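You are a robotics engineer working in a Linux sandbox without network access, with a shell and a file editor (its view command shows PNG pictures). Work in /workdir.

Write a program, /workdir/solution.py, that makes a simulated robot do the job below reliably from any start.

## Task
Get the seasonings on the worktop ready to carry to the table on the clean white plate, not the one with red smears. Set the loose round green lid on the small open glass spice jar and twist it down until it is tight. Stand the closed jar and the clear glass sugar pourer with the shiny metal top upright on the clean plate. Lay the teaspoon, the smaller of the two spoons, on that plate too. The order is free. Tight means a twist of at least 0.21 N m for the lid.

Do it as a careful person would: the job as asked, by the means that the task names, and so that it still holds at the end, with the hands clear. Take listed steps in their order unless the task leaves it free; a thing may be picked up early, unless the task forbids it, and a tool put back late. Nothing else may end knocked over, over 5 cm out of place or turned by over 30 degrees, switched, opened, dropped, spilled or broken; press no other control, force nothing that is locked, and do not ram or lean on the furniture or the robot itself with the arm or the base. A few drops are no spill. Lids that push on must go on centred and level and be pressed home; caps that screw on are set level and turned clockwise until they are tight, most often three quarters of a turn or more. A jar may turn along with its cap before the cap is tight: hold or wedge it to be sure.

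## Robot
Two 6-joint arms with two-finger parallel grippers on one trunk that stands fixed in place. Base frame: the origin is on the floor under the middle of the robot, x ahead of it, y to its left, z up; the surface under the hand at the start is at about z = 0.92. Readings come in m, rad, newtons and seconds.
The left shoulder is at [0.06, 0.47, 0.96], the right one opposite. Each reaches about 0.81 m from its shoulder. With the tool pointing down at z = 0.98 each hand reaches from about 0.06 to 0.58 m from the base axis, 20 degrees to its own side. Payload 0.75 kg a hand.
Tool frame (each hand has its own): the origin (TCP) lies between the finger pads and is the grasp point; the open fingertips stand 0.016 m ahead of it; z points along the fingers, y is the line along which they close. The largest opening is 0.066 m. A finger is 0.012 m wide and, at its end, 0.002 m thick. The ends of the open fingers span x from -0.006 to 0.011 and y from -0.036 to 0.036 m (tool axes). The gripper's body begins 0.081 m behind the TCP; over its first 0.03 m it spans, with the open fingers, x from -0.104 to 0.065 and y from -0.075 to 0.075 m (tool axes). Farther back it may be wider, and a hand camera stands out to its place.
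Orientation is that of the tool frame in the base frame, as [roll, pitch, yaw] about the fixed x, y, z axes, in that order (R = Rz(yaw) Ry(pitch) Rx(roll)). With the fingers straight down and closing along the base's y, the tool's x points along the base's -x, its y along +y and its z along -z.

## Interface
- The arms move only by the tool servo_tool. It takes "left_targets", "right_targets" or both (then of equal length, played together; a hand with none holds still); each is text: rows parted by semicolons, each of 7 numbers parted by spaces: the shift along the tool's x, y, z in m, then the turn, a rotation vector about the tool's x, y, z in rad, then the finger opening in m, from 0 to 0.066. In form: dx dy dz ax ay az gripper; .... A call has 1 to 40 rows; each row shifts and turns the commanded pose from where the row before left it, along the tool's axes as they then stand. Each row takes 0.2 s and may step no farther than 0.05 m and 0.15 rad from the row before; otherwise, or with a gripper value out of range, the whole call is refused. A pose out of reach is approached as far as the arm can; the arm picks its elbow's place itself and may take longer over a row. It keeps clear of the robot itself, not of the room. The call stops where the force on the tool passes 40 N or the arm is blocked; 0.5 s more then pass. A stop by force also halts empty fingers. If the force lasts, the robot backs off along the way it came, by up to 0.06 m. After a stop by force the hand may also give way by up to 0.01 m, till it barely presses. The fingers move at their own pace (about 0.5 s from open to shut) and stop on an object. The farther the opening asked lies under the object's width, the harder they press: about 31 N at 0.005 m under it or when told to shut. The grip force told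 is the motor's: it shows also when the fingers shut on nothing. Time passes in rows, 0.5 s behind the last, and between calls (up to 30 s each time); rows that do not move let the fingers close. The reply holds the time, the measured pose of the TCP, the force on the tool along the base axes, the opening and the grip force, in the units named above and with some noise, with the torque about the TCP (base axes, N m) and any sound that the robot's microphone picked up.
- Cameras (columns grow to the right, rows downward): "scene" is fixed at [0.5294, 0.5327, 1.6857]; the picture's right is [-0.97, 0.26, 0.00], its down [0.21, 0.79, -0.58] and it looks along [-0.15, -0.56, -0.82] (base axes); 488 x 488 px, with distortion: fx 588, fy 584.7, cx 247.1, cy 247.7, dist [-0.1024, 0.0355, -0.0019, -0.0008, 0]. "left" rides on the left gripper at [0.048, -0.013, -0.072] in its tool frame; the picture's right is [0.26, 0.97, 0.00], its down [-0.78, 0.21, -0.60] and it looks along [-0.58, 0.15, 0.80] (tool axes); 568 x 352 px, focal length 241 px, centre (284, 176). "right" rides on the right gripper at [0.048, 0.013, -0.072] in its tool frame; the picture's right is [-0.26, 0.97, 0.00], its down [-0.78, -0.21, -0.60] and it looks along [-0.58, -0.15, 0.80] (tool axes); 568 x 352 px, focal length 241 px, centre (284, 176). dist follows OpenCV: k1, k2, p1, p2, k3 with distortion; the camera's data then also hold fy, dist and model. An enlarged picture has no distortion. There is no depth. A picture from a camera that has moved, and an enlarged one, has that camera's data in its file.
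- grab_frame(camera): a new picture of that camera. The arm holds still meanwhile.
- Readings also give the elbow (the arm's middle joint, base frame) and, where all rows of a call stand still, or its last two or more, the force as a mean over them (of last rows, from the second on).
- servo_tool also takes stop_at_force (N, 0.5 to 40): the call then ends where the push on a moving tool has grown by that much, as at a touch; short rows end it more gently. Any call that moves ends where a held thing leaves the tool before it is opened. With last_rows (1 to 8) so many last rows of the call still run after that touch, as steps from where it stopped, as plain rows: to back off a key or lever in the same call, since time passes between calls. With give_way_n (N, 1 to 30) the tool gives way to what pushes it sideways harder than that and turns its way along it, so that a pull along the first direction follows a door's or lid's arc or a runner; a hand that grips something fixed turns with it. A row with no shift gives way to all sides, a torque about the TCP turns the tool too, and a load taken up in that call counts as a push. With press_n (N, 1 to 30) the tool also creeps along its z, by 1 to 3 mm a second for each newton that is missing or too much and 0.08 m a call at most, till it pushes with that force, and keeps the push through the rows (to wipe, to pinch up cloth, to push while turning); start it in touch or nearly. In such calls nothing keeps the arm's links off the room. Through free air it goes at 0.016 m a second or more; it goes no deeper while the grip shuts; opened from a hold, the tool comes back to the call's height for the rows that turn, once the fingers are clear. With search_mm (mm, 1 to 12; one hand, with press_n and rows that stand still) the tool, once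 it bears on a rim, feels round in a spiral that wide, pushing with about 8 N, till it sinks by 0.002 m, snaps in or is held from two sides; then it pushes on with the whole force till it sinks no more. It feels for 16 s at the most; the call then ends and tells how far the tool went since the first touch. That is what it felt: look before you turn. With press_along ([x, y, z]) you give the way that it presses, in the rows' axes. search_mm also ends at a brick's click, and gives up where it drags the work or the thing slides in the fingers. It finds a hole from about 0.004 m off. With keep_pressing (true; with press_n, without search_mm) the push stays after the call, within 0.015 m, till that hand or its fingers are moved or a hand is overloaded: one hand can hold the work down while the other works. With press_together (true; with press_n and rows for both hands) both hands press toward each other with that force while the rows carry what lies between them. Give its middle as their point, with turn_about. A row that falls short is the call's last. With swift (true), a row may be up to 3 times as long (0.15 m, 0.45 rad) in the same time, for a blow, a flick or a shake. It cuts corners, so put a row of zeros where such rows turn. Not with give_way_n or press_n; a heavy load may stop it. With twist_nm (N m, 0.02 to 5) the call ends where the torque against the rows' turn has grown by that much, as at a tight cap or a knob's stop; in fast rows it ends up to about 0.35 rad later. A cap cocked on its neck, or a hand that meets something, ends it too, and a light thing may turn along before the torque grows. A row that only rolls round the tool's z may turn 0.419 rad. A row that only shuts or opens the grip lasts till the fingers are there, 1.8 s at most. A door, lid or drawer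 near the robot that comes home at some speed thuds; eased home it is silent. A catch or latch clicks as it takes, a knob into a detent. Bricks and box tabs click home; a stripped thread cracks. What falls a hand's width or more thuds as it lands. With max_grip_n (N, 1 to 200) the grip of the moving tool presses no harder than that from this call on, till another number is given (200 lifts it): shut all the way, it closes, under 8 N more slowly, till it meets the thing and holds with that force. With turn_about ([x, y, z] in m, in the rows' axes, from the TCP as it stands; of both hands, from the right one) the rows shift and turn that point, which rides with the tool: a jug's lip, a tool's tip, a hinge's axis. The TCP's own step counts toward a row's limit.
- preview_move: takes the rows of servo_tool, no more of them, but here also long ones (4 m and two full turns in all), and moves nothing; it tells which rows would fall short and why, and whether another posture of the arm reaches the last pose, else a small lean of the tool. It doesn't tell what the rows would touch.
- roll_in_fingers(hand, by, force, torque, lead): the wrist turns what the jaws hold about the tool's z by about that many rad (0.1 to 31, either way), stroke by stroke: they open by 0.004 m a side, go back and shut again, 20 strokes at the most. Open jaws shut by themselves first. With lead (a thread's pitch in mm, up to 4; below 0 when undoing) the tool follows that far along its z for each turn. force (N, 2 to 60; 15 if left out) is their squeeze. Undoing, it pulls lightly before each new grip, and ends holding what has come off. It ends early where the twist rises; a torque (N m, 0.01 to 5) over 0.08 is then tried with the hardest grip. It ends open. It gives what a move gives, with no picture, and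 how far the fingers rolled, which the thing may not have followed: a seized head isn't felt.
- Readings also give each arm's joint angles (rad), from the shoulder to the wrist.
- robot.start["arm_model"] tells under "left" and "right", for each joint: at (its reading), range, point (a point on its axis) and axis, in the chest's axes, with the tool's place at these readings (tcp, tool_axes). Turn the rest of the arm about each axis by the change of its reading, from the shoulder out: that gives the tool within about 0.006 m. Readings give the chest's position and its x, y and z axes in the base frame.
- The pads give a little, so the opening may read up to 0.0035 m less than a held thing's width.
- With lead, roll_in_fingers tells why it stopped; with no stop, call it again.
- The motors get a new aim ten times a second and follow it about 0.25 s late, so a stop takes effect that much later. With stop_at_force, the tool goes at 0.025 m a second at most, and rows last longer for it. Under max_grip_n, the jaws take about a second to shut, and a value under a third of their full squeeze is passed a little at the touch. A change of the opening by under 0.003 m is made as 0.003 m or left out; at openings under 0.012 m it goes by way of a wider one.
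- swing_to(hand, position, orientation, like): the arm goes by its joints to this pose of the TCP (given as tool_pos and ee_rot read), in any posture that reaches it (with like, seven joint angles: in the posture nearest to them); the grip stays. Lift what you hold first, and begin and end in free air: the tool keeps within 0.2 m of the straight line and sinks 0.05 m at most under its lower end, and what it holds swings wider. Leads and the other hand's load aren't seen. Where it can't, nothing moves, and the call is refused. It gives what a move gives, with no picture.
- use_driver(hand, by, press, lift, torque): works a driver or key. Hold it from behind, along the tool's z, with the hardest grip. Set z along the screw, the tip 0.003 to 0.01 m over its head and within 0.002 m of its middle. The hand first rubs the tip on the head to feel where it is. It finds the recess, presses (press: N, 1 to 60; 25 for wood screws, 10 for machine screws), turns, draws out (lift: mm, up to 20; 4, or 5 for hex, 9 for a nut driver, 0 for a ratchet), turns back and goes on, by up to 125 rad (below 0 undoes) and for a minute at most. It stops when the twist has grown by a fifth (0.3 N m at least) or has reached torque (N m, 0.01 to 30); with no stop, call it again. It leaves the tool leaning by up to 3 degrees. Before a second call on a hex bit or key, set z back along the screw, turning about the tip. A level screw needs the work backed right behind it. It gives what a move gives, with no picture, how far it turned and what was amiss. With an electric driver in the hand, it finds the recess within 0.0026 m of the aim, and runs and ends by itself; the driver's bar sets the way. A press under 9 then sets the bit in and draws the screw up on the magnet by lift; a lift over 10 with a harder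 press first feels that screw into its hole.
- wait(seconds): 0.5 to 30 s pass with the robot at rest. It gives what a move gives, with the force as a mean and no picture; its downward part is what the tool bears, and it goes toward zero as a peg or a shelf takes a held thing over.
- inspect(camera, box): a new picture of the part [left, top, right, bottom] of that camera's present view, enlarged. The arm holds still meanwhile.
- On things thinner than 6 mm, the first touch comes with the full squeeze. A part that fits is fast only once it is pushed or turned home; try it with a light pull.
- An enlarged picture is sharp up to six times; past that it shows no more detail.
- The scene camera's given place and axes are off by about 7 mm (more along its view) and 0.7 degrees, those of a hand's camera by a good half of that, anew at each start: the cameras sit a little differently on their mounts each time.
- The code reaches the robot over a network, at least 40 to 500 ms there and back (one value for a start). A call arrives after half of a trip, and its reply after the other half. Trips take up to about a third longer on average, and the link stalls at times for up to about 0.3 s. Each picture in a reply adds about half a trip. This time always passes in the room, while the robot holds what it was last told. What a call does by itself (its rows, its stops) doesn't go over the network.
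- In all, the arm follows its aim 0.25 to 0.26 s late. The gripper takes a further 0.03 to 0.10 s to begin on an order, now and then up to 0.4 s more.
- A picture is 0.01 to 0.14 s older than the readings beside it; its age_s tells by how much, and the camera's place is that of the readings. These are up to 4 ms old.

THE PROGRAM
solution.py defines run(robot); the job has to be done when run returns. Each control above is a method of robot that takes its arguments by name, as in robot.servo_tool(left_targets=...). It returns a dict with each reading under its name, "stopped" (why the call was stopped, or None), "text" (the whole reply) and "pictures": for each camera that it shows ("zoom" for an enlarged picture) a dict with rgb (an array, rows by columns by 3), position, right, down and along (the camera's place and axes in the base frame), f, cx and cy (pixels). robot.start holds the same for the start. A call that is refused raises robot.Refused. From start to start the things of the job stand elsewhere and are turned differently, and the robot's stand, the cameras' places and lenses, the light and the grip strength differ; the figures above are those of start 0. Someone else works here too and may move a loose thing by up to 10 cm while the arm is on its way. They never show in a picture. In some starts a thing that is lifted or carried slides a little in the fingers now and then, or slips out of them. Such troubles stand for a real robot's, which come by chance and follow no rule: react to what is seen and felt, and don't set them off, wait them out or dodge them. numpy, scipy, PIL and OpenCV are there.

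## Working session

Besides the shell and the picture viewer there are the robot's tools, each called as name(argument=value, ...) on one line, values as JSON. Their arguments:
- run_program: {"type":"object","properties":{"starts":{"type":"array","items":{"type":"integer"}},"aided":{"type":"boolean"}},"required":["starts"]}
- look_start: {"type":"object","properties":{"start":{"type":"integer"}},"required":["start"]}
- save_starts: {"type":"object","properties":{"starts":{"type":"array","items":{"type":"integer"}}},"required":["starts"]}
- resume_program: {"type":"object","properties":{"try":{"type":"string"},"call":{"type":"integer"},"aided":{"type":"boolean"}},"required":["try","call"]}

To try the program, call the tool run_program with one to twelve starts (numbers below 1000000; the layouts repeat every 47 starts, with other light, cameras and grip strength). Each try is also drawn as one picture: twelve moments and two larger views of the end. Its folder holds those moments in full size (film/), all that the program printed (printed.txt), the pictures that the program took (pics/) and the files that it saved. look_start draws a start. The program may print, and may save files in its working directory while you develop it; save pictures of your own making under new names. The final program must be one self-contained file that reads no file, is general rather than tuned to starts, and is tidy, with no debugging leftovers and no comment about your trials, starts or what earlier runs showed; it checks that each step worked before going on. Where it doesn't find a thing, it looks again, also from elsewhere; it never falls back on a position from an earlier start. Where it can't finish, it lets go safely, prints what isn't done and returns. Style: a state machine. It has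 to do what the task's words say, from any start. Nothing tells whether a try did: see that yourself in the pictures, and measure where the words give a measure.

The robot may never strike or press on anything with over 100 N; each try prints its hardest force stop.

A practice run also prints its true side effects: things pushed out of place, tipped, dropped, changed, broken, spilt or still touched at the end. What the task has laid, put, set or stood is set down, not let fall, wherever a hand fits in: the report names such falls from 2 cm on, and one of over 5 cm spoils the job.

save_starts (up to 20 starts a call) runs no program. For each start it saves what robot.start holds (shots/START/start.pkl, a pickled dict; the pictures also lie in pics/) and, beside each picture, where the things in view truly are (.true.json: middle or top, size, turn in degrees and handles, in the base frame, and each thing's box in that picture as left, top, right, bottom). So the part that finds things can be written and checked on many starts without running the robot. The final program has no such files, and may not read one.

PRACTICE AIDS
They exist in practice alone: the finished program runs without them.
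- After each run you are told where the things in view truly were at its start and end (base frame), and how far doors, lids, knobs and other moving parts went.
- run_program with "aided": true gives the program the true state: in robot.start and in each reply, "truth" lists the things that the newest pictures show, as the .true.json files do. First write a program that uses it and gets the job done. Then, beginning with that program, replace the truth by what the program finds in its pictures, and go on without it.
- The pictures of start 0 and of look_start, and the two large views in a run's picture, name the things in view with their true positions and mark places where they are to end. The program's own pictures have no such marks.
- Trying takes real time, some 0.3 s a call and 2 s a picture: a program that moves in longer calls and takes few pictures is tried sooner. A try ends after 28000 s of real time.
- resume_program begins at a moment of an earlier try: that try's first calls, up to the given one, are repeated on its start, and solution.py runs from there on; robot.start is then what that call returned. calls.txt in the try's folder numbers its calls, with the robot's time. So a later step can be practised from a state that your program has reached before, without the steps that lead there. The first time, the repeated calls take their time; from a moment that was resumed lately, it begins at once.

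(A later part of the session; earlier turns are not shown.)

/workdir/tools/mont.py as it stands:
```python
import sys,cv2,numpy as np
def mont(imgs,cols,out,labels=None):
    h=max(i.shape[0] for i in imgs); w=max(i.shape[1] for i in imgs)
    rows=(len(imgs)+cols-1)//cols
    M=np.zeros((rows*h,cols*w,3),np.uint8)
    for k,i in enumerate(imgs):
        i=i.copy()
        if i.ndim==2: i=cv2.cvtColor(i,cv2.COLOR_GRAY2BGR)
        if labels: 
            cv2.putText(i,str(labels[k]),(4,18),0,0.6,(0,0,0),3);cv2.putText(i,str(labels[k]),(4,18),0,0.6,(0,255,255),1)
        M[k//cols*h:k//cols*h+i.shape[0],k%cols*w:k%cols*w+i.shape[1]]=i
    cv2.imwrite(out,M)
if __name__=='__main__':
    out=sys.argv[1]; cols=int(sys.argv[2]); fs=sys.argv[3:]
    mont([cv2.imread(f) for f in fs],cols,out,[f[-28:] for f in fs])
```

```bash
cd /workdir && cat src/e_plan.py
```

```text
# ---------------------------------------------------------------- the scene

# Round things as stacks of cylinders: radius, top.
BODIES = {"plate": [(0.1, 0.02)], "lid": [(0.0193, 0.018)], "jar": [(0.0215, 0.083), (0.0193, 0.104)],
          "pourer": [(0.034, 0.1), (0.024, 0.117), (0.0135, 0.135)]}
LOW_THINGS = ("plate", "lid", "spoon")
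PLATE_PROFILE = ([0.054, 0.1, 0.101], [0.007, 0.02, 0.0])
CLUTTER_TOP = 0.1
LID_SEAT = 0.089


def cylinders(name, frame):
    """A thing with its foot in this pose, as upright cylinders: x, y, radius, top."""
    if name == "spoon":
        along = apply(frame, SPOON[:, :1] * [1, 0, 0])
        return np.c_[along[:, :2], SPOON[:, 1] + 0.002, along[:, 2] + SPOON[:, 2] + 0.002]
    return np.array([[*frame[:2, 3], radius, frame[2, 3] + top] for radius, top in BODIES[name]])


def skin(name, frame):
    """Points all round a thing, from its foot to its top."""
    ring = np.array([heading(a) for a in np.linspace(0, 2 * np.pi, 4 if name == "spoon" else 16, endpoint=False)])
    return np.concatenate([[x, y, z] + radius * ring for x, y, radius, top in cylinders(name, frame)
                           for z in (frame[2, 3], top)])


class Scene:
    """Where the things of the job are, and what else stands on the worktop."""

    def __init__(self):
        self.places = {}
        self.edge = 0.25
        self.crowding = np.zeros(SEARCH.shape, np.float32)

    def chart(self, views):
        """Takes whatever isn't bare wood, nor a thing of the job, for clutter."""
        views = [view.without([skin(name, self.frame(name)) for name in self.places]) for view in views]
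        seen = sum(v.from_above(v.clear, SEARCH) for v in views)
        wood = sum(v.from_above(v.clear * v.colours["wood"], SEARCH) for v in views)
        rows = wood.sum(1) / (seen.sum(1) + 1)
        front = max(range(8, 50), key=lambda i: rows[i:i + 6].min() - rows[i - 3:i].min())
        self.edge = SEARCH.place([front, 0])[0]
        taken = (wood < 0.45 * seen) & (seen > 1.5)
        taken[:front + 3] = False
        for x, y, radius, _ in self.solids():
            taken &= np.linalg.norm(SEARCH.points()[..., :2] - [x, y], axis=2) > radius + 0.015
        taken = ndimage.binary_opening(taken, np.ones((3, 3)))
        self.crowding = np.maximum(0.2 - SEARCH.step * (ndimage.distance_transform_edt(~taken) - 1), 0).astype(np.float32)

    def off_plate_centre(self, place):
        return np.linalg.norm(place[..., :2] - self.places["plate"][:2], axis=-1)

    def floor(self, name, place):
        """How high over the worktop a thing's foot rests at a place."""
        if name == "plate" or "plate" not in self.places:
            return 0.0
        if name == "spoon":
            feet = self.off_plate_centre(place + np.outer([-0.065, 0.047], heading(place[2])))
        else:
            feet = abs(self.off_plate_centre(place) + np.array([-1, 1]) * BODIES[name][0][0])
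        return np.interp(feet, *PLATE_PROFILE).mean()

    def frame(self, name, place=None):
        place = self.places[name] if place is None else place
        return pose([place[0], place[1], TABLE + self.floor(name, place)], rot_z(place[2]))

    def solids(self, skip=()):
        return np.concatenate([cylinders(name, self.frame(name)) for name in self.places if name not in skip]
                              + [[[0, 0, 0, 0]]])

    def gap(self, points, solids):
        """The least distance from points to these cylinders or to the clutter."""
        points = points.reshape(-1, 3)
        points = points[points[:, 2] < TABLE + 0.2]
        if not len(points):
            return 0.1
        side = np.c_[np.hypot(points[:, :1] - solids[:, 0], points[:, 1:2] - solids[:, 1]) - solids[:, 2],
                     0.2 - sample(self.crowding, SEARCH.cells(points)[:, ::-1])]
        over = points[:, 2:] - np.r_[solids[:, 3], TABLE + CLUTTER_TOP]
        return np.hypot(np.maximum(side, 0), np.maximum(over, 0)).min()


# ---------------------------------------------------------------- planning

def box_points(spans):
    axes = [np.linspace(low, high, int((high - low) / 0.022) + 2) for low, high in spans]
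    return np.array(list(itertools.product(*axes)))


HAND_POINTS = np.concatenate([box_points(box) for box in HAND_BOXES])


def finger_points(opening):
    return np.array([[x, side * (opening / 2 + y), 0.016 - back] for back in np.linspace(0, 0.08, 8) for side in (-1, 1)
                     for x in (-0.001 - 0.16 * back, 0.01 + 0.33 * back) for y in (0, 0.002 + 0.42 * back)])


def hold(point, pad, pitch, tilt=0.0, turn=0.0):
    """The tool's pose, in a thing's own axes, that brings a point between the pads to a point of the thing."""
    axes = rot([tilt, 0, 0]) @ tool_axes(turn, pitch)
    return pose(np.array(point) - axes @ pad, axes)


# The ways to hold each thing, with a cost for the less safe ones.
HOLDS = {
    "spoon": [(hold([-0.003, 0, 0.0105 + 0.03 * tilt ** 2], [0.0045, 0, 0.009], pitch, tilt, turn), pitch + 35 * tilt ** 2)
              for pitch in (0, 0.25, 0.5, 0.7) for tilt in (0, -0.15, 0.15, -0.3, 0.3) for turn in (0, np.pi)],
    "lid": [(hold([0, 0, 0.011], [0.0045, 0, 0.007], pitch), pitch) for pitch in (0, 0.25, 0.5, 0.65)],
    "jar": [(hold([0, 0, height], [0.0045, 0, 0.004], pitch), abs(pitch - 0.75))
            for height, pitch in ((0.07, 0.25), (0.064, 0.5), (0.06, 0.75), (0.06, 0.9), (0.06, 1.05))],
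    "pourer": [(hold([0, 0, 0.1245 + min(0.012 / np.cos(pitch), 0.0075 / np.sin(pitch))], [0.0045, 0, 0.004], pitch),
                abs(pitch - 0.8)) for pitch in (0.5, 0.65, 0.8, 0.95, 1.1)],
}
CAP_HOLD = hold([0, 0, 0.005], [0, 0, 0.016], 0.0)
STEADY_HOLD = hold([0, 0, 0.065], [0.0045, 0, 0.004], 1.45)
OPENINGS = {"spoon": 0.026, "lid": 0.056, "jar": OPEN, "pourer": 0.056}
LIFT = 0.016
TOO_COSTLY = 25.0
RELAY_REACH = {"spoon": 0.56, "jar": 0.66, "pourer": 0.66}


def risk(gap):
    return np.exp((0.01 - gap) / 0.005) if gap > 0.002 else np.inf


def strain(arm, tool):
    """A cost for poses near the end of an arm's reach or with its forearm rolled far."""
    q = arm.solve(tool, 0.02)
    return np.inf if q is None else 0.25 * q[3] ** 2 + 0.02 * q[5] ** 2 + np.exp((JOINT_LOW[2] - q[2]) / 0.15)


def above(arm, tool):
    """A pose over this one, and nearer to the shoulder if need be, with all of the hand higher than the things."""
    lowest = apply(tool, np.r_[HAND_POINTS, finger_points(OPEN)])[:, 2].min()
    for back in np.arange(0, 0.25, 0.02):
        high = shifted(tool, max(TABLE + 0.17 - lowest, 0) * UP - back * heading(arm.azimuth(tool[:3, 3])))
        if arm.solve(high, 0.04) is not None:
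            return high
    return None


def stand_off(tool):
    """The pose from which the hand has its last look at a thing, and to which it first withdraws."""
    return shifted(tool, 0.015 * UP - 0.045 * tool[:3, 2])


def between(a, b, count):
    step = difference(b, a)
    return [pose(a[:3, 3] + s * step[:3], rot(s * step[3:]) @ a[:3, :3]) for s in np.linspace(0, 1, count)]


class Move:
    """A plan to carry a thing: the arm, its hold, the two places, and the tool's poses on the way."""

    def __init__(self, cost, arm=None, grasp=None, start=None, goal=None, way=None):
        self.cost, self.arm, self.grasp, self.start, self.goal, self.way = cost, arm, grasp, start, goal, way


class Planner:
    """Picks grasps and ways that keep a hand, and what it carries, clear of all else."""

    def __init__(self, scene, name):
        self.scene, self.name = scene, name
        self.others, self.tall = scene.solids([name]), scene.solids((name,) + LOW_THINGS)
        self.low = scene.solids([name, "jar", "pourer"])
        self.loose = scene.solids([name, "plate"])
        self.fingers = finger_points(OPENINGS[name])

    def hand_gap(self, tools, on_plate=False):
        body = np.array([apply(tool, HAND_POINTS) for tool in tools])
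        fingers = np.array([apply(tool, self.fingers) for tool in tools])
        return min(self.scene.gap(body, self.others), body[..., 2].min() - TABLE + 0.005,
                   self.scene.gap(fingers, self.loose if on_plate else self.others))

    def reach_cost(self, arm, place, grasp, bound=np.inf):
        """The cost of bringing the open hand down to a thing at a place, or up from it."""
        frame = self.scene.frame(self.name, place)
        tool = frame @ grasp
        cost = max(strain(arm, tool), strain(arm, shifted(tool, LIFT * UP)))
        if cost < bound:
            near = stand_off(tool)
            high = above(arm, near)
            if high is None or arm.solve(near) is None:
                return np.inf
            tools = between(tool, near, 4)[:-1] + between(near, high, 5)
            cost += risk(self.hand_gap(tools, frame[2, 3] > TABLE))
        return cost

    def turned(self, arm, place, grasp):
        """A place with each turn that is worth trying: round things can be taken from any side."""
        if self.name == "spoon":
            return [place]
        wide = 2.0 if grasp[2, 2] < -0.99 else 1.0
        return [np.r_[place[:2], arm.azimuth(place) + turn] for turn in wide * np.linspace(-1, 1, 9)]

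    def best_reaches(self, arm, goals, grasp, count):
        """The cheapest few of (cost, place) for reaching the goals with a grasp."""
        best = []
        for place, extra in sorted(goals, key=lambda goal: goal[1]):
            bound = best[-1][0] if len(best) == count else TOO_COSTLY
            if extra > bound:
                break
            options = [(extra + self.reach_cost(arm, p, grasp, bound - extra), p) for p in self.turned(arm, place, grasp)]
            best = sorted(best + [min(options, key=lambda o: o[0])], key=lambda o: o[0])[:count]
        return [option for option in best if option[0] < TOO_COSTLY]

    def carry(self, arm, start, goal, grasp, bend):
        """A low way, bent sideways by `bend`, for carrying the thing: its cost and the tool's poses."""
        line = goal[:2] - start[:2]
        length = np.linalg.norm(line) + 1e-6
        lean = np.arctan2(-grasp[1, 0], -grasp[0, 0])
        turns = [wrap(p[2] + lean - arm.azimuth(p)) for p in (start, goal)]
        shares = np.linspace(0, 1, int(max(length / 0.015, abs(turns[1] - turns[0]) / 0.2)) + 2)
        route = (start[:2] + np.outer(shares, line)
                 + np.outer(bend * np.sin(np.pi * shares), [-line[1], line[0]]) / length)
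        frames = [pose([*xy, TABLE], rot_z(arm.azimuth(xy) + turn - lean))
                  for xy, turn in zip(route, np.interp(shares, [0, 1], turns))]
        skins = np.array([skin(self.name, frame) for frame in frames])
        over = np.hypot(skins[..., :1] - self.low[:, 0], skins[..., 1:2] - self.low[:, 1]).min(1) < self.low[:, 2] + 0.012
        ground = np.where(over, self.low[:, 3] - TABLE, 0).max(1)
        heights = LIFT + (ground - 0.6 * np.linalg.norm(route[:, None] - route, axis=2)).max(1)
        way = [shifted(frame, height * UP) @ grasp for frame, height in zip(frames, heights)]
        cost = max(strain(arm, tool) for tool in way) + length + 4 * abs(bend)
        cost += 30 * max(self.scene.edge + 0.03 - route[:, 0].min(), 0)
        if cost < np.inf:
            cost += risk(min(self.hand_gap(way), self.scene.gap(skins + heights[:, None, None] * UP, self.tall)))
        return cost, way

    def deliver(self, arm, start, grasp, ends, cost=0.0, bound=TOO_COSTLY):
        """The best move of a thing that is held at `start` to one of the ends (cost, place)."""
        best = Move(bound)
        for put_cost, goal in ends:
            for bend in (0, 0.03, -0.03, 0.06, -0.06, 0.1, -0.1, 0.15, -0.15):
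                if cost + put_cost + 4 * abs(bend) < best.cost:
                    carry_cost, way = self.carry(arm, start, goal, grasp, bend)
                    if cost + put_cost + carry_cost < best.cost:
                        best = Move(cost + put_cost + carry_cost, arm, grasp, start, goal, way)
        return best

    def picks(self, arms, holds):
        """All that can take the thing where it is, as (cost, arm, number of the hold, place), the cheapest first."""
        picks = [(extra + self.reach_cost(arm, place, grasp), arm, k, place)
                 for arm in arms for k, (grasp, extra) in enumerate(holds)
                 for place in self.turned(arm, self.scene.places[self.name], grasp)]
        return sorted((pick for pick in picks if pick[0] < TOO_COSTLY), key=lambda pick: pick[0])

    def move(self, arms, goals, bound=TOO_COSTLY):
        """The best move of the thing to one of the goals (place, cost); its arm is None if there is none."""
        best, ends, holds = Move(bound), {}, HOLDS[self.name]
        least = min([extra for _, extra in goals], default=np.inf)
        for cost, arm, k, place in self.picks(arms, holds)[:30]:
            if cost + least < best.cost:
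                if (arm, k) not in ends:
                    ends[arm, k] = self.best_reaches(arm, goals, holds[k][0], 3)
                move = self.deliver(arm, place, holds[k][0], ends[arm, k], cost, best.cost)
                best = move if move.arm else best
        return best


def plate_goals(scene, name):
    """Places on the plate for a thing, with costs, that leave room for those still to come."""
    centre = scene.places["plate"] * [1, 1, 0]
    if name == "spoon":
        # Its bowl points to the jar's side, as the jar is the slimmer neighbour.
        return [(centre + 0.047 * heading(np.pi + side) + (side + turn) * UP, abs(side - 0.2) + 0.6 * (turn < 0))
                for side in np.linspace(-0.8, 1.0, 10) for turn in (np.pi / 2, -np.pi / 2)]
    spots = {}
    for thing in ("jar", "pourer"):
        radius = BODIES[thing][0][0]
        places = np.array([centre + (reach - radius) * heading(a) for reach in (0.05, 0.055, 0.06, 0.065)
                           for a in np.linspace(0, 2 * np.pi, 24, endpoint=False)])
        solids = scene.solids(["plate", "jar", "pourer"] if name == "jar" else ["plate", "pourer"])
        gaps = (np.linalg.norm(places[:, None, :2] - solids[:, :2], axis=2) - solids[:, 2]).min(1) - radius
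        slope = np.maximum(scene.off_plate_centre(places) + radius - PLATE_PROFILE[0][0], 0) / radius
        spots[thing] = places, np.array([risk(gap + 0.002) for gap in gaps]) + 6 * slope ** 2
    places, costs = spots[name]
    if name == "jar":
        others, other_costs = spots["pourer"]
        gaps = np.linalg.norm(places[:, None] - others, axis=2) - BODIES["jar"][0][0] - BODIES["pourer"][0][0]
        other_costs = other_costs + 25 * np.linalg.norm(others[:, :2] - scene.places["pourer"][:2], axis=1)
        costs = costs + (np.vectorize(risk, otypes=[float])(gaps) + other_costs - other_costs.min()).min(1)
    return [(place, cost) for place, cost in zip(places, costs) if cost < costs.min() + 2]


def free_spots(scene, name):
    """Places on the bare worktop for a thing, with a cost for near neighbours and for the worktop's edge."""
    spots, solids = [], scene.solids([name])
    for x, y in itertools.product(scene.edge + np.arange(0.05, 0.28, 0.025), np.arange(-0.35, 0.16, 0.025)):
        place = np.array([x, y, 0.0])
        radius = 0.07 if name == "spoon" else BODIES[name][0][0]
        gap = scene.gap(place + TABLE * UP, solids) - radius
        if gap > 0.015:
            spots.append((place, 0.02 / gap + 0.04 / (x - scene.edge)))
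    return spots


def steady_cost(scene, left, place):
    """The cost of the left hand's level hold on the jar at a place, and the tool's pose for it."""
    tool = scene.frame("jar", np.r_[place[:2], left.azimuth(place)]) @ STEADY_HOLD
    if strain(left, tool) == np.inf:
        return np.inf, tool
    near = stand_off(tool)
    tools = between(tool, near, 3) + between(near, shifted(near, 0.15 * UP), 6)
    points = np.array([apply(t, np.r_[HAND_POINTS, finger_points(OPEN)]) for t in tools])
    return strain(left, tool) + risk(scene.gap(points, scene.solids(["jar"]))), tool


def work_cost(scene, left, right, place):
    """How well a place suits the jar while the left hand steadies it and the right one screws the lid on."""
    top = pose([place[0], place[1], TABLE + LID_SEAT], rot_z(right.azimuth(place))) @ CAP_HOLD
    cost = strain(right, shifted(top, 0.03 * UP))
    if cost < np.inf:
        solids = scene.solids(["jar"])
        sweep = np.array([apply(top @ pose(axes=rot_z(a)), finger_points(OPEN)) for a in np.linspace(0, np.pi, 7)])
        cost += risk(scene.gap(sweep, solids) - 0.005) + steady_cost(scene, left, place)[0]
        to_lid = (scene.places["lid"] - place) * [1, 1, 0]
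        cost += risk(np.linalg.norm(to_lid) - 0.07) + risk(0.03 + to_lid @ heading(left.azimuth(place)))
        cost += strain(left, scene.frame("jar", np.r_[place[:2], left.azimuth(place)]) @ HOLDS["jar"][3][0])
    return cost + 0.04 / max(place[0] - scene.edge, 0.001)


def relay_spots(scene, left, name):
    """Free places from which the left hand can take a thing easily."""
    spots = []
    for place, cost in free_spots(scene, name):
        far = left.reach(place) - RELAY_REACH[name]
        turns = left.azimuth(place) + np.arange(8) * np.pi / 4 if name == "spoon" else [0.0]
        spots += [(place + turn * UP, cost + np.exp(far / 0.05) + (name == "spoon") * abs(np.sin(turn - turns[0])))
                  for turn in turns if far < 0.02]
    return spots


def spots_apart(scene, name, neighbour):
    """Free places for a thing that are clearly farther from its neighbour."""
    def distance(place):
        return np.linalg.norm((place - scene.places[neighbour])[:2])
    return [(place, cost + 0.2 / distance(place)) for place, cost in free_spots(scene, name)
            if distance(place) > distance(scene.places[name]) + 0.06]


def lid_spots(scene, right):
    """Free places to the right of the jar where the right hand can take the lid from straight above."""
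    return [(place, cost + 5 * abs(right.reach(place) - 0.42)) for place, cost in free_spots(scene, "lid")
            if right.reach(place) < 0.52 and place[1] < min(scene.places["jar"][1] - 0.1, -0.2)]
```

```bash
cd /workdir && cat src/f_job.py; cat exp/dev.py exp/rec.py tools/build.py tools/resume.py tools/tr.py tools/dry.py
```

```text
# ---------------------------------------------------------------- the job

# Poses of the hands for looking round: azimuth toward the middle, reach, height, pitch, roll.
SURVEY = [(0.45, 0.32, 1.19, 0.0, -0.6), (0.57, 0.45, 1.13, 0.0, -1.6), (0.9, 0.43, 1.19, 0.15, -0.6),
          (1.05, 0.5, 1.13, 0.17, 0.0), (0.85, 0.52, 1.19, 0.5, 0.4), (0.75, 0.58, 1.13, 0.5, -0.2),
          (0.75, 0.46, 1.12, 0.0, 0.6), (0.5, 0.42, 1.19, 0.15, 1.2), (0.7, 0.36, 1.12, 0.6, 0.0)]
PARKED = (-0.35, 0.2, 1.17, 0.2, 0.0)
THINGS = ("plate", "lid", "jar", "pourer", "spoon")
WEIGHTS = {"spoon": 0.02, "lid": 0.01, "jar": 0.1, "pourer": 0.25}
WIDTHS = {"spoon": (0.001, 0.012), "lid": (0.031, 0.043), "jar": (0.036, 0.047), "pourer": (0.015, 0.036)}
STROKE = (0.1, 2.6)
FIRM_TORQUE, TIGHT_TORQUE = 0.2, 0.5


class Trouble(Exception):
    """A step didn't work out as planned."""


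def station(arm, azimuth, reach, height, pitch, roll):
    side = 1 if arm.side == "left" else -1
    position = SHOULDER[arm.side] * [1, 1, 0] + reach * heading(-side * azimuth) + height * UP
    return pose(position, tool_axes(-side * azimuth, pitch, side * roll))


class Job:
    """The state machine: each state is a method that does one step and returns the next state."""

    def __init__(self, robot):
        self.robot = robot
        self.arms = self.left, self.right = Arm(robot, "left"), Arm(robot, "right")
        self.camera, self.scene = SceneCamera(), Scene()
        self.visits = collections.Counter()
        self.held, self.tight = None, False

    def trace(self, *a, **k):
        pass

    # ------------------------------------------------------------ seeing

    def look(self, owner, *more_hidden):
        hidden = [hull for arm in self.arms for hull in arm.finger_hulls() + ([] if arm is owner else arm.body_hulls())]
        return View(owner, self.robot.grab_frame(camera=owner.side)["pictures"][owner.side], hidden + list(more_hidden))

    def unblocked(self, views, name):
        """The views without the parts where the tall things stand in front of this one."""
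        middle = self.scene.frame(name)[:3, 3]
        tall = {other: self.scene.frame(other) for other in ("jar", "pourer") if other in self.scene.places}
        return [view.without([skin(other, frame) for other, frame in tall.items() if other != name and (
            name == "plate" or np.linalg.norm(frame[:3, 3] - view.eye) < np.linalg.norm(middle - view.eye))])
                for view in views]

    def review(self, arm):
        """Checks the things' places against new pictures; tells whether any has moved."""
        carried = []
        if self.held:
            carried = [apply(arm.tool @ np.linalg.inv(self.held[1].grasp), skin(self.held[0], np.eye(4)))]
        views, moved = [self.look(owner, *carried) for owner in (self.camera, arm)], False
        for name, old in list(self.scene.places.items()):
            clear, floor = self.unblocked(views, name), self.scene.floor(name, old)
            (score,), (seen,) = match(name, old[None], clear, 0.004, floor)
            if seen < 0.1:
                continue
            self.trace("review", thing=name, seen=seen, score=score, shift=0 * old, place=old)
            found = find(name, clear, old, 0.13, floor) if score < 2 * SURE[name] else []
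            if found and found[0][0] > max(SURE[name], score + 0.2) and np.linalg.norm((found[0][1] - old)[:2]) > 0.01:
                self.trace("moved", thing=name, score=score, new=found[0][0], shift=(found[0][1] - old) * 1000)
                self.scene.places[name], moved = found[0][1], True
            elif name in ("lid", "spoon") and score > SURE[name] and seen > 1:
                self.scene.places[name] = refine(name, old, clear, floor)
        return moved

    def look_round(self):
        """Pictures of the worktop from the scene camera and from all the hands' stations."""
        views = []
        for arm in self.arms:
            for spot in SURVEY:
                self.travel(arm, station(arm, *spot))
                views.append(self.look(arm))
            self.park(arm)
        return views + [self.look(self.camera)]

    # ------------------------------------------------------------ moving

    def go(self, arm, targets, pace):
        if not arm.glide(targets, pace):
            raise Trouble(f"the {arm.side} arm was stopped: {arm.reply['stopped']}")

    def travel(self, arm, target):
        """Goes up and then over the things to a pose."""
        high = above(arm, arm.tool)
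        if high is not None and high[2, 3] > arm.tool[2, 3] + 0.01:
            self.go(arm, [high], 0.025)
        arm.grip = OPEN
        if arm.adrift:
            arm.anchor()
        if not arm.swing(target):
            raise Trouble(f"the {arm.side} arm was stopped: {arm.reply['stopped']}")

    def park(self, arm):
        if np.linalg.norm(difference(station(arm, *PARKED), arm.tool)[:3]) > 0.05:
            self.travel(arm, station(arm, *PARKED))

    def approach(self, arm, tool):
        """Brings a hand to its stand-off before a grasp; tells whether all is still as it was planned for."""
        near = stand_off(tool)
        self.travel(arm, above(arm, near))
        if self.review(arm):
            return False
        self.go(arm, [near], 0.02)
        return not self.review(arm)

    def take(self, name, arm, grasp, turn):
        """Closes a hand on a thing from its stand-off."""
        place = self.scene.places[name]
        tool = self.scene.frame(name, place if name == "spoon" else np.r_[place[:2], turn]) @ grasp
        arm.grip = OPENINGS[name]
        self.go(arm, [tool @ pose([0, 0, -0.02]), tool], 0.008)
        miss = arm.settle(tool)
        self.trace("at grasp", thing=name, miss=difference(arm.tool, tool))
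        if miss > 0.005:
            raise Trouble(f"the hand didn't get to the {name}")
        arm.set_grip(0)
        self.trace("shut", thing=name, width=arm.width, miss=difference(arm.tool, tool))
        self.check_hold(name, arm)

    def pick_up(self, name, move):
        self.take(name, move.arm, move.grasp, move.start[2])
        self.held, move.arm.load = (name, move), WEIGHTS[name]
        del self.scene.places[name]

    def check_hold(self, name, arm):
        if not WIDTHS[name][0] < arm.width < WIDTHS[name][1]:
            raise Trouble(f"the {name} isn't in the fingers as it should be")

    def release(self, arm, opening):
        arm.load = 0.0
        arm.set_grip(opening)
        self.go(arm, [arm.tool @ pose([0, 0, -0.02]), stand_off(arm.tool)], 0.01)

    def carry_to(self, name, move, goals):
        """Carries the held thing along its way, and on to another goal if the things there have moved."""
        arm = move.arm
        for _ in range(3):
            self.go(arm, move.way, 0.012)
            self.trace("carried", thing=name, width=arm.width, miss=difference(arm.tool, move.way[-1]))
            self.check_hold(name, arm)
            if not self.review(arm):
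                return move.goal
            planner = Planner(self.scene, name)
            move = planner.deliver(arm, move.goal, move.grasp, planner.best_reaches(arm, goals(), move.grasp, 3))
            if move.arm is None:
                break
        raise Trouble(f"there is no way to set the {name} down")

    def set_down(self, place):
        (name, move), arm = self.held, self.held[1].arm
        tool = self.scene.frame(name, place) @ move.grasp
        self.go(arm, [shifted(tool, 0.008 * UP)], 0.006)
        arm.settle(shifted(tool, 0.008 * UP), 0.002)
        arm.glide([shifted(tool, -0.003 * UP)], 0.003)
        self.trace("down", thing=name, width=arm.width, miss=difference(arm.tool, tool))
        self.check_hold(name, arm)
        self.scene.places[name], self.held = place, None
        self.release(arm, OPENINGS[name])
        self.review(arm)
        self.trace("placed", thing=name, goal=place)

    def transfer(self, name, goals, arms, bound=TOO_COSTLY):
        """Carries a thing to one of the goals; tells whether there was a way to try it."""
        move = Planner(self.scene, name).move(arms, goals(), bound)
        self.trace("plan", thing=name, cost=move.cost, arm=move.arm and move.arm.side, goal=move.goal, grasp=move.grasp)
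        if move.arm is None:
            return False
        self.park(self.right if move.arm is self.left else self.left)
        if self.approach(move.arm, self.scene.frame(name, move.start) @ move.grasp):
            self.pick_up(name, move)
            self.set_down(self.carry_to(name, move, goals))
        return True

    def bring(self, name, goals):
        """One move toward a thing's goals: straight there, over to the left hand, or a neighbour out of the way."""
        scene = self.scene
        for bound in (5.0, TOO_COSTLY):
            if self.transfer(name, goals, self.arms, bound):
                return
            if name in RELAY_REACH and self.left.reach(scene.places[name]) > RELAY_REACH[name] + 0.02:
                if self.transfer(name, lambda: relay_spots(scene, self.left, name), [self.right], bound):
                    return
        near = [(np.linalg.norm((place - scene.places[name])[:2]), other) for other, place in scene.places.items()
                if other not in (name, "plate") and not self.on_plate(other)]
        for distance, other in sorted(near):
            if distance < 0.2 and self.transfer(other, lambda: spots_apart(scene, other, name), self.arms):
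                return
        raise Trouble(f"there is no free way for the {name}")

    def on_plate(self, name):
        return self.scene.off_plate_centre(self.scene.places[name]) < 0.06

    def cap_pose(self, place, floor, roll):
        return pose([place[0], place[1], TABLE + floor], rot_z(self.right.azimuth(place) - roll)) @ CAP_HOLD

    def see_lid(self, place, floors):
        """Finds the lid over the jar with both hands' cameras."""
        self.left.note(self.right.reply)
        fit = fit_lid(place, [self.look(arm) for arm in self.arms], floors)
        self.trace("lid", thing="lid", score=fit[0], shift=(fit[1] - place) * 1000, floor=fit[2])
        return fit

    # ------------------------------------------------------------ states

    def survey(self):
        for arm in self.arms:
            self.park(arm)
        views = self.look_round()
        share = calibrate(views, {arm: find_fingertips([v for v in views if v.owner is arm]) for arm in self.arms})
        for name in THINGS:
            found = find(name, views)
            self.trace("found", thing=name, found=found)
            self.scene.places[name] = found[0][1]
        self.scene.chart(views)
        self.trace("surveyed", share=share)
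        return "choose"

    def choose(self):
        if not self.on_plate("spoon"):
            return "lay_spoon"
        if not self.tight:
            return "ready_jar"
        if not self.on_plate("jar"):
            return "stand_jar"
        if not self.on_plate("pourer"):
            return "stand_pourer"
        return "check"

    def lay_spoon(self):
        self.bring("spoon", lambda: plate_goals(self.scene, "spoon"))
        return "choose"

    def work_spots(self):
        return [(place, cost + work_cost(self.scene, self.left, self.right, place))
                for place, cost in free_spots(self.scene, "jar")]

    def ready_jar(self):
        here = work_cost(self.scene, self.left, self.right, self.scene.places["jar"])
        if here > min([cost for _, cost in self.work_spots()], default=0) + 1.0:
            self.bring("jar", self.work_spots)
        elif here > 6 or not Planner(self.scene, "lid").picks([self.right], [(CAP_HOLD, TOO_COSTLY - 6)]):
            self.bring("lid", lambda: lid_spots(self.scene, self.right))
        else:
            return "steady_jar"
        return "choose"

    def steady_jar(self):
        self.park(self.right)
        place = self.scene.places["jar"]
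        if not self.approach(self.left, steady_cost(self.scene, self.left, place)[1]):
            return "choose"
        self.take("jar", self.left, STEADY_HOLD, self.left.azimuth(place))
        self.scene.places["jar"] = (self.left.tool @ np.linalg.inv(STEADY_HOLD))[:3, 3] * [1, 1, 0]
        return "take_lid"

    def take_lid(self):
        planner = Planner(self.scene, "lid")
        planner.others = np.r_[planner.others, np.insert(apply(self.left.tool, HAND_POINTS), 2, 0.005, 1)]
        picks = planner.picks([self.right], [(CAP_HOLD, 0.0)])
        if not picks or work_cost(self.scene, self.left, self.right, self.scene.places["jar"]) > TOO_COSTLY:
            raise Trouble("the lid can't be taken where it lies now")
        move = Move(0.0, self.right, CAP_HOLD, picks[0][3])
        if not self.approach(self.right, self.scene.frame("lid", move.start) @ CAP_HOLD):
            return "take_lid"
        self.pick_up("lid", move)
        return "seat_lid"

    def seat_lid(self):
        arm, jar = self.right, self.scene.places["jar"]
        over = self.cap_pose(jar, 0.118, STROKE[0] + 0.1)
        high = shifted(arm.tool, (over[2, 3] - arm.tool[2, 3]) * UP)
        while arm.solve(high, 0.04) is None and arm.reach(high[:3, 3]) > 0.4:
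            high = shifted(high, -0.01 * heading(arm.azimuth(high[:3, 3])))
        self.go(arm, [shifted(arm.tool, LIFT * UP), high, over], 0.014)
        self.go(arm, [self.cap_pose(jar, 0.11, STROKE[0] + 0.1)], 0.006)
        self.check_hold("lid", arm)
        lid = arm.tool @ np.linalg.inv(CAP_HOLD)
        score, place, floor = self.see_lid(lid[:3, 3] * [1, 1, 0], lid[2, 3] - TABLE + np.arange(-0.009, 0.005, 0.001))
        aim = shifted(arm.tool, np.r_[(jar - place)[:2], 0.104 - floor])
        self.go(arm, [aim], 0.004)
        arm.settle(aim, 0.0009)
        self.trace("over", thing="lid", miss=difference(arm.tool, aim))
        arm.seek()
        self.trace("sought", thing="lid", miss=difference(arm.tool, aim))
        score, place, floor = self.see_lid(jar, np.arange(0.086, 0.105, 0.001))
        if floor > LID_SEAT + 0.005:
            raise Trouble("the lid didn't go down over the jar's neck")
        arm.load, self.held = 0.0, None
        arm.set_grip(OPENINGS["lid"])
        return "twist_lid"

    def twist_lid(self):
        arm, place, turned, firm = self.right, self.scene.places["jar"], 0.0, 0.0
        self.go(arm, [self.cap_pose(place, LID_SEAT + 0.001, STROKE[0])], 0.006)
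        for _ in range(5):
            score, place, floor = self.see_lid(place, np.arange(0.083, 0.097, 0.001))
            grasp = self.cap_pose(place, floor, STROKE[0])
            arm.settle(grasp, 0.001)
            arm.set_grip(0)
            self.check_hold("lid", arm)
            arm.glide([shifted(arm.tool, -0.003 * UP)], 0.003)
            torque, torques = 0.0, []
            while arm.aim[5] < STROKE[1] + 0.3 * (firm > 0) - 0.05 and torque < TIGHT_TORQUE and firm < 0.6:
                step = 0.05 if torque > FIRM_TORQUE else 0.2
                torque = arm.roll(step)
                torques.append(int(torque * 100))
                turned, firm = turned + step, firm + step if torque > FIRM_TORQUE else 0.0
            self.trace("stroke", thing="lid", turned=turned, torques=torques)
            arm.set_grip(OPENINGS["lid"])
            if torque >= TIGHT_TORQUE or firm >= 0.6:
                break
            arm.roll(STROKE[0] - arm.aim[5])
        self.see_lid(place, np.arange(0.083, 0.097, 0.001))
        self.tight = True
        self.go(arm, [shifted(arm.tool, 0.025 * UP)], 0.01)
        self.park(arm)
        self.scene.places["jar"] = place
        self.release(self.left, OPEN)
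        return "choose"

    def stand_jar(self):
        self.bring("jar", lambda: plate_goals(self.scene, "jar"))
        return "choose"

    def stand_pourer(self):
        self.bring("pourer", lambda: plate_goals(self.scene, "pourer"))
        return "choose"

    def check(self):
        for arm in self.arms:
            self.park(arm)
        self.review(self.left)
        return "done"

    def work(self, state="survey"):
        while state != "done":
            self.trace("state", state=state)
            self.visits[state] += 1
            if self.visits[state] > 6 and state != "choose":
                break
            try:
                state = getattr(self, state)()
            except Trouble as trouble:
                print(trouble)
                break


def run(robot):
    Job(robot).work()
import base64
def _trace(self, what, **k):
    if what == 'state':
        k['snap'] = pickle.dumps(dict(scene=copy.deepcopy(self.scene.__dict__), tight=self.tight, cam=dict(self.camera.__dict__),
            held=self.held and (self.held[0], self.held[1].arm.side, {n: v for n, v in self.held[1].__dict__.items() if n != 'arm'}),
            arms={a.side: {n: v for n, v in a.__dict__.items() if n not in ('robot', 'reply')} for a in self.arms}))
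    k['truth'] = copy.deepcopy(self.robot.truth); k['tools'] = [a.tool for a in self.arms]
    mark(what, **k)
Job.trace = _trace
_look = Job.look
def _logged_look(self, owner):
    v = _look(self, owner); LOG[-1][2]['view'] = dict(eye=v.eye, axes=v.axes, clear=np.packbits(v.clear > 0), wood=list(owner.wood), joints=v.joints); return v
Job.look = _logged_look
def restore(robot, snap):
    s = pickle.loads(base64.b64decode(snap)); j = Job(robot)
    j.scene.__dict__.update(s['scene']); j.tight = s['tight']; j.camera.__dict__.update(s['cam'])
    for a in j.arms: a.__dict__.update(s['arms'][a.side]); a.note(robot.start)
    if s['held']:
        m = Move(0); m.__dict__.update(s['held'][2]); m.arm = j.left if s['held'][1] == 'left' else j.right; j.held = (s['held'][0], m)
    return j


# ---- development only
import pickle, copy, traceback
np.set_printoptions(suppress=True, linewidth=200, precision=2)
LOG = []
def mark(name, **k): LOG.append(('mark', dict(k, name=name), {}))
class Rec:
    def __init__(s, robot):
        s.r = robot; s.start = robot.start; s.Refused = robot.Refused; s.truth = {}; s.keep('start', {}, robot.start)
    def keep(s, n, k, r):
        c = dict(r); c['pictures'] = {}
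        for t in r.get('truth') or []: s.truth[t['name']] = t
        if n != 'start':
            for cam, p in (r.get('pictures') or {}).items():
                p = dict(p); p['png'] = cv2.imencode('.png', np.asarray(p.pop('rgb')))[1]; c['pictures'][cam] = p
        LOG.append((n, k, c))
    def __getattr__(s, n):
        f = getattr(s.r, n)
        def call(**k):
            r = f(**k); s.keep(n, k, r); return r
        return call
def recorded(f):
    def run(robot):
        try: f(Rec(robot))
        except Exception: print(traceback.format_exc()[-900:])
        finally: pickle.dump(LOG, open('log.pkl', 'wb'))
    return run
import sys,glob
s=''.join(open(f).read() for f in sorted(glob.glob('/workdir/src/*.py')))
if len(sys.argv)>1:
    s+=open('/workdir/exp/rec.py').read()+''.join(open(f'/workdir/exp/{a}.py').read() for a in sys.argv[1:])+'\nrun = recorded(run)\n'
else: s=s.rstrip()+'\n'
compile(s,'solution.py','exec'); open('/workdir/solution.py','w').write(s); print(len(s.split('\n')),'lines')
"""python3 tools/resume.py RUN STATE_CALL exp... : dev build that restores the job's state of that call (as SNAP / job)"""
import sys,subprocess,base64
exec(open('/workdir/tools/lib.py').read())
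d,call=sys.argv[1],int(sys.argv[2])
M=[m for m in marks(d,'state') if m['call']<=call][-1]
print('state',M['state'],'at call',M['call'])
open('/workdir/exp/snap.py','w').write('SNAP = %r\nSTATE = %r\ndef run(robot):\n    restore(robot, SNAP).work(STATE)\n'%(base64.b64encode(M['snap']).decode(),M['state']))
subprocess.run(['python3','/workdir/tools/build.py','dev','snap']+sys.argv[3:])
"""prints the trace of a run"""
import pickle,sys,numpy as np,re
np.set_printoptions(suppress=True,linewidth=200,precision=1)
NAMES={'lid':'lid','jar':'spice jar','pourer':'sugar pourer','spoon':'teaspoon','plate':'side plate'}
def short(t): return ' | '.join(l for l in t.split('\n') if not re.match(r'(left|right)_(tool_pos|ee_rot|joint|elbow|gripper|torque|contact)|chest|clock|(left|right)_mean force|(left|right) joints allow',l))
def show(d,verbose=False,lo=0,hi=9999):
    L=pickle.load(open(d+'/log.pkl','rb')); n=0; clock=0; rv=[]
    for name,k,r in L[1:]:
        if name!='mark':
            n+=1; clock=r.get('clock',clock)
            if lo<=n<=hi and 'text' in r and name not in('grab_frame','inspect') and short(r['text']).strip(): print(n,name,'>>',short(r['text'])[:420])
            continue
        w=k['name']
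        if not lo<=n<=hi: continue
        if w=='review':
            if verbose or k['score']<0.4 or np.linalg.norm(k['shift'][:2])>0.003: rv.append('%s %.2f/%.1f %s'%(k['thing'][:3],k['score'],k['seen'],(k['shift'][:2]*1e3).round(0).astype(int)))
            continue
        if rv: print('     rv:',', '.join(rv)); rv=[]
        if w in('found','seat','roll'): continue
        o=[]
        for a,v in k.items():
            if a in('name','snap','truth','tools','text'): continue
            if a=='miss': v=np.r_[v[:3]*1e3,np.degrees(v[3:])]
            if a=='grasp' and v is not None: v='p%.2f'%np.arccos(-v[2,2])
            if a=='goal' and v is not None: v=str((v*[1e3,1e3,57.3]).round(0))
            if a=='width': v=round(v*1e3,1)
            if isinstance(v,float): v=round(v,3)
            o.append(str(v) if a in('thing','state','arm','grasp') else f'{a}={v}')
        t=k['truth'].get(NAMES.get(k.get('thing')))
        if t and verbose: o.append('T%s tilt %s'%(t['centre'],t['tilt']))
        if not(w=='state' and k['state']=='choose' and not verbose): print(n,'%.0fs'%clock,w,' '.join(o))
    if rv: print('     rv:',', '.join(rv))
if __name__=='__main__':
    a=sys.argv[1:]; v='-v' in a; a=[x for x in a if x!='-v']
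    show(a[0],v,*map(int,a[1:]))
"""planner dry run on the true layouts"""
exec(open('/workdir/tools/lib.py').read())
import json
def true_scene(s):
    T=start_truth(f'start{s}'); sc=Scene(); sc.places={k:T[k] for k in ("plate","lid","jar","pourer","spoon")}
    off=T['lid'][:2]-[0.43,-0.25]; sc.edge=0.25+off[0]; P=SEARCH.points()[...,:2]-off; tk=np.zeros(SEARCH.shape,bool)
    for x,y,r in [(.605,-.145,.048),(.598,.175,.042),(.55,.198,.015),(.555,.295,.02),(.79,-.07,.1)]: tk|=np.hypot(P[...,0]-x,P[...,1]-y)<r
    tk|=(abs(P[...,0]-.565)<.047)&(abs(P[...,1]+.28)<.07); tk|=(P[...,0]>.67)&(P[...,1]>.03); tk|=(P[...,0]>.64)&(P[...,1]<-.3)
    sc.crowding=np.maximum(0.2-SEARCH.step*(ndimage.distance_transform_edt(~tk)-1),0).astype(np.float32)
    return sc
class Dry(Job):
    def __init__(s,n):
        Job.__init__(s,NS(start=pickle.load(open('/workdir/shots/0/start.pkl','rb')))); s.scene=true_scene(n); s.out=[]
    def transfer(s,name,goals,arms,bound=TOO_COSTLY):
        t0=time.time(); m=Planner(s.scene,name).move(arms,goals(),bound)
        if m.arm is None: s.out.append('%s:X(%.0fs)'%(name,time.time()-t0)); return False
        g=m.goal-(s.scene.places['plate'] if s.scene.off_plate_centre(m.goal)<.06 else 0)
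        s.out.append('%s:%s %.1f p%.1f (%.3f %.3f) %.0fs'%(name[:3],m.arm.side[0],m.cost,np.arccos(-m.grasp[2,2]),g[0],g[1],time.time()-t0)); s.scene.places[name]=m.goal; return True
    def steady_jar(s):
        pl=Planner(s.scene,'lid'); T=steady_cost(s.scene,s.left,s.scene.places['jar'])[1]; pl.others=np.r_[pl.others,np.insert(apply(T,HAND_POINTS),2,0.005,1)]; pk=pl.picks([s.right],[(CAP_HOLD,0.0)])
        s.out.append('cap %.1f %s'%(work_cost(s.scene,s.left,s.right,s.scene.places['jar']),'%.1f'%pk[0][0] if pk else 'NOLID')); s.tight=True; del s.scene.places['lid']; return 'choose'
    def check(s): s.out.append('OK'); return 'done'
if __name__=='__main__':
    for n in map(int,sys.argv[1:]):
        j=Dry(n); j.work('choose'); print(n,' | '.join(j.out),flush=True)
```

```bash
cd /workdir && cat tools/lib.py; ls runs; ls view | head -30
```

```text
import sys,glob,pickle,time,os
sys.path.insert(0,'/workdir/tools')
for f in sorted(glob.glob('/workdir/src/*.py')): exec(compile(open(f).read(),f,'exec'))
from mont import mont
from types import SimpleNamespace as NS
np.set_printoptions(suppress=True,linewidth=220,precision=2)
def bgr(i): return np.ascontiguousarray(i[...,::-1])
def load_log(d):
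    """-> start, list of (name, kwargs, reply) with pictures decoded"""
    L=pickle.load(open(d+'/log.pkl','rb'))
    for n,k,r in L:
        for p in (r.get('pictures') or {}).values() if isinstance(r,dict) else ():
            if 'png' in p: p['rgb']=cv2.imdecode(p.pop('png'),1)
    return L[0][2],L[1:]
def load_views(d):
    st,L=load_log(d); rb=NS(start=st); arms={h:Arm(rb,h) for h in SHOULDER}; V=[]
    for i,(n,k,r) in enumerate(L):
        if n in('grab_frame','inspect'):
            if k['camera'] in arms:
                a=arms[k['camera']]; v=View(a,list(r['pictures'].values())[0],a.finger_hulls()); v.truth=r.get('truth'); v.call=i; V.append(v)
        elif isinstance(r,dict) and 'left_tool_pos' in r:
            for a in arms.values(): a.note(r)
    return arms,V,L
def old_views(d):
    L=pickle.load(open(d+'/log.pkl','rb')); rb=NS(start=L[0][1]); arms={h:Arm(rb,h) for h in SHOULDER}; V=[]
    for t,r,e in L:
        if t=='pic': a=arms[e[0]]; a.note(e[2]); V.append(View(a,r['pictures'][e[0]],a.finger_hulls()))
    return arms,V,None
def cal_views(d,n=18):
    """calibrated views of a run (cached)"""
    old='006_' in d; arms,V,L=(old_views if old else load_views)(d); S=V if old else V[:n]
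    if not os.path.exists(d+'/cal.pkl'):
        tips={a:find_fingertips([v for v in S if v.owner is a]) for a in arms.values()}
        sh=calibrate(S,tips); pickle.dump(({h:a.errors for h,a in arms.items()},[v.slack for v in S],sh[0] if isinstance(sh,tuple) else sh),open(d+'/cal.pkl','wb'))
    E,K,sh=pickle.load(open(d+'/cal.pkl','rb'))
    for h in arms: arms[h].errors=E[h]
    for v,k in zip(S,K): v.slack=k
    for v in V: v.update()
    return arms,V,L
NAMES={'lid':'lid','jar':'spice jar','pourer':'sugar pourer','spoon':'teaspoon','plate':'side plate'}
def start_truth(d):
    s=int(d.rstrip('/').split('start')[-1])%47; T={}
    import json
    for c in ['scene','left','right']:
        for t in json.load(open(f'/workdir/shots/{s}/pics/000_{c}.true.json'))['things']: T.setdefault(t['name'],t)
    return {k:np.array([*T[n]['centre'][:2],np.radians(T[n]['yaw'])]) for k,n in NAMES.items() if n in T}
def lid_offset(V,lid):
    P=[]; lid=np.r_[lid[:2],0.929]
    for v in V:
        uv=v.project(lid)
        if not(30<uv[0]<540 and 25<uv[1]<320): continue
        f=v.rgb.astype(float); g=((f[...,1]>1.25*f[...,0])&(f[...,1]>1.25*f[...,2])).astype(np.uint8); k,lab,st,cen=cv2.connectedComponentsWithStats(g)
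        i=lab[int(uv[1]),int(uv[0])]
        if i==0: continue
        ray=v.axes@np.linalg.inv(v.lens)@np.r_[cen[i],1]; P.append(v.eye+ray*(lid[2]-v.eye[2])/ray[2]-lid)
    return np.r_[np.median(P,0)[:2],0]
def run_views(d,lo=0,hi=9999):
    """call number -> View as the program had it, with .truth (name->dict) as known then"""
    L=pickle.load(open(d+'/log.pkl','rb')); n=0; out={}; truth={}; ci=0
    for name,k,r in L:
        if name=='mark': continue
        for t in r.get('truth') or []: truth[t['name']]=t
        if name=='start': continue
        n+=1
        if 'view' in r and lo<=n<=hi:
            p=list(r['pictures'].values())[0]; p['rgb']=cv2.imdecode(p['png'],1); o=SceneCamera(); o.wood=list(r['view']['wood']); o.side=k['camera']
            v=View(o,p); v.eye,v.axes=r['view']['eye'],r['view']['axes']; v.clear=np.unpackbits(r['view']['clear'])[:v.clear.size].reshape(v.clear.shape).astype(np.float32)
            o.wood=list(r['view']['wood']); v.read_colours(); v.truth={a:truth[b] for a,b in NAMES.items() if b in truth}; v.side=k['camera']; v.call=n; out[n]=v
    return out
def marks(d,name=None):
    L=pickle.load(open(d+'/log.pkl','rb')); n=0; out=[]
    for a,k,r in L[1:]:
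        if a!='mark': n+=1
        elif name in(None,k['name']): out.append(dict(k,call=n))
    return out
def frame_offset(d):
    """calibrated minus true xy, from the survey's lid and plate"""
    F={m['thing']:m for m in marks(d,'found')}
    return np.r_[np.mean([F[k]['found'][0][1][:2]-F[k]['truth'][NAMES[k]]['centre'][:2] for k in('lid','jar','plate')],0),0]
def shade(v): return (bgr(v.rgb)*(0.6+0.4*v.clear[...,None])).astype(np.uint8)
003_start0
004_start0
004_start14
004_start15
005_start14
006_start0
006_start23
006_start28
006_start7
007_start1
007_start29
008_start0
008_start21
009_start21
010_start21
011_start21
a.png
b.png
```

```bash
cd /workdir && sed -i 's/def _logged_look(self, owner):/def _logged_look(self, owner, *more):/; s/v = _look(self, owner); /v = _look(self, owner, *more); /' exp/dev.py && python3 tools/build.py dev
```

```text
1417 lines
```

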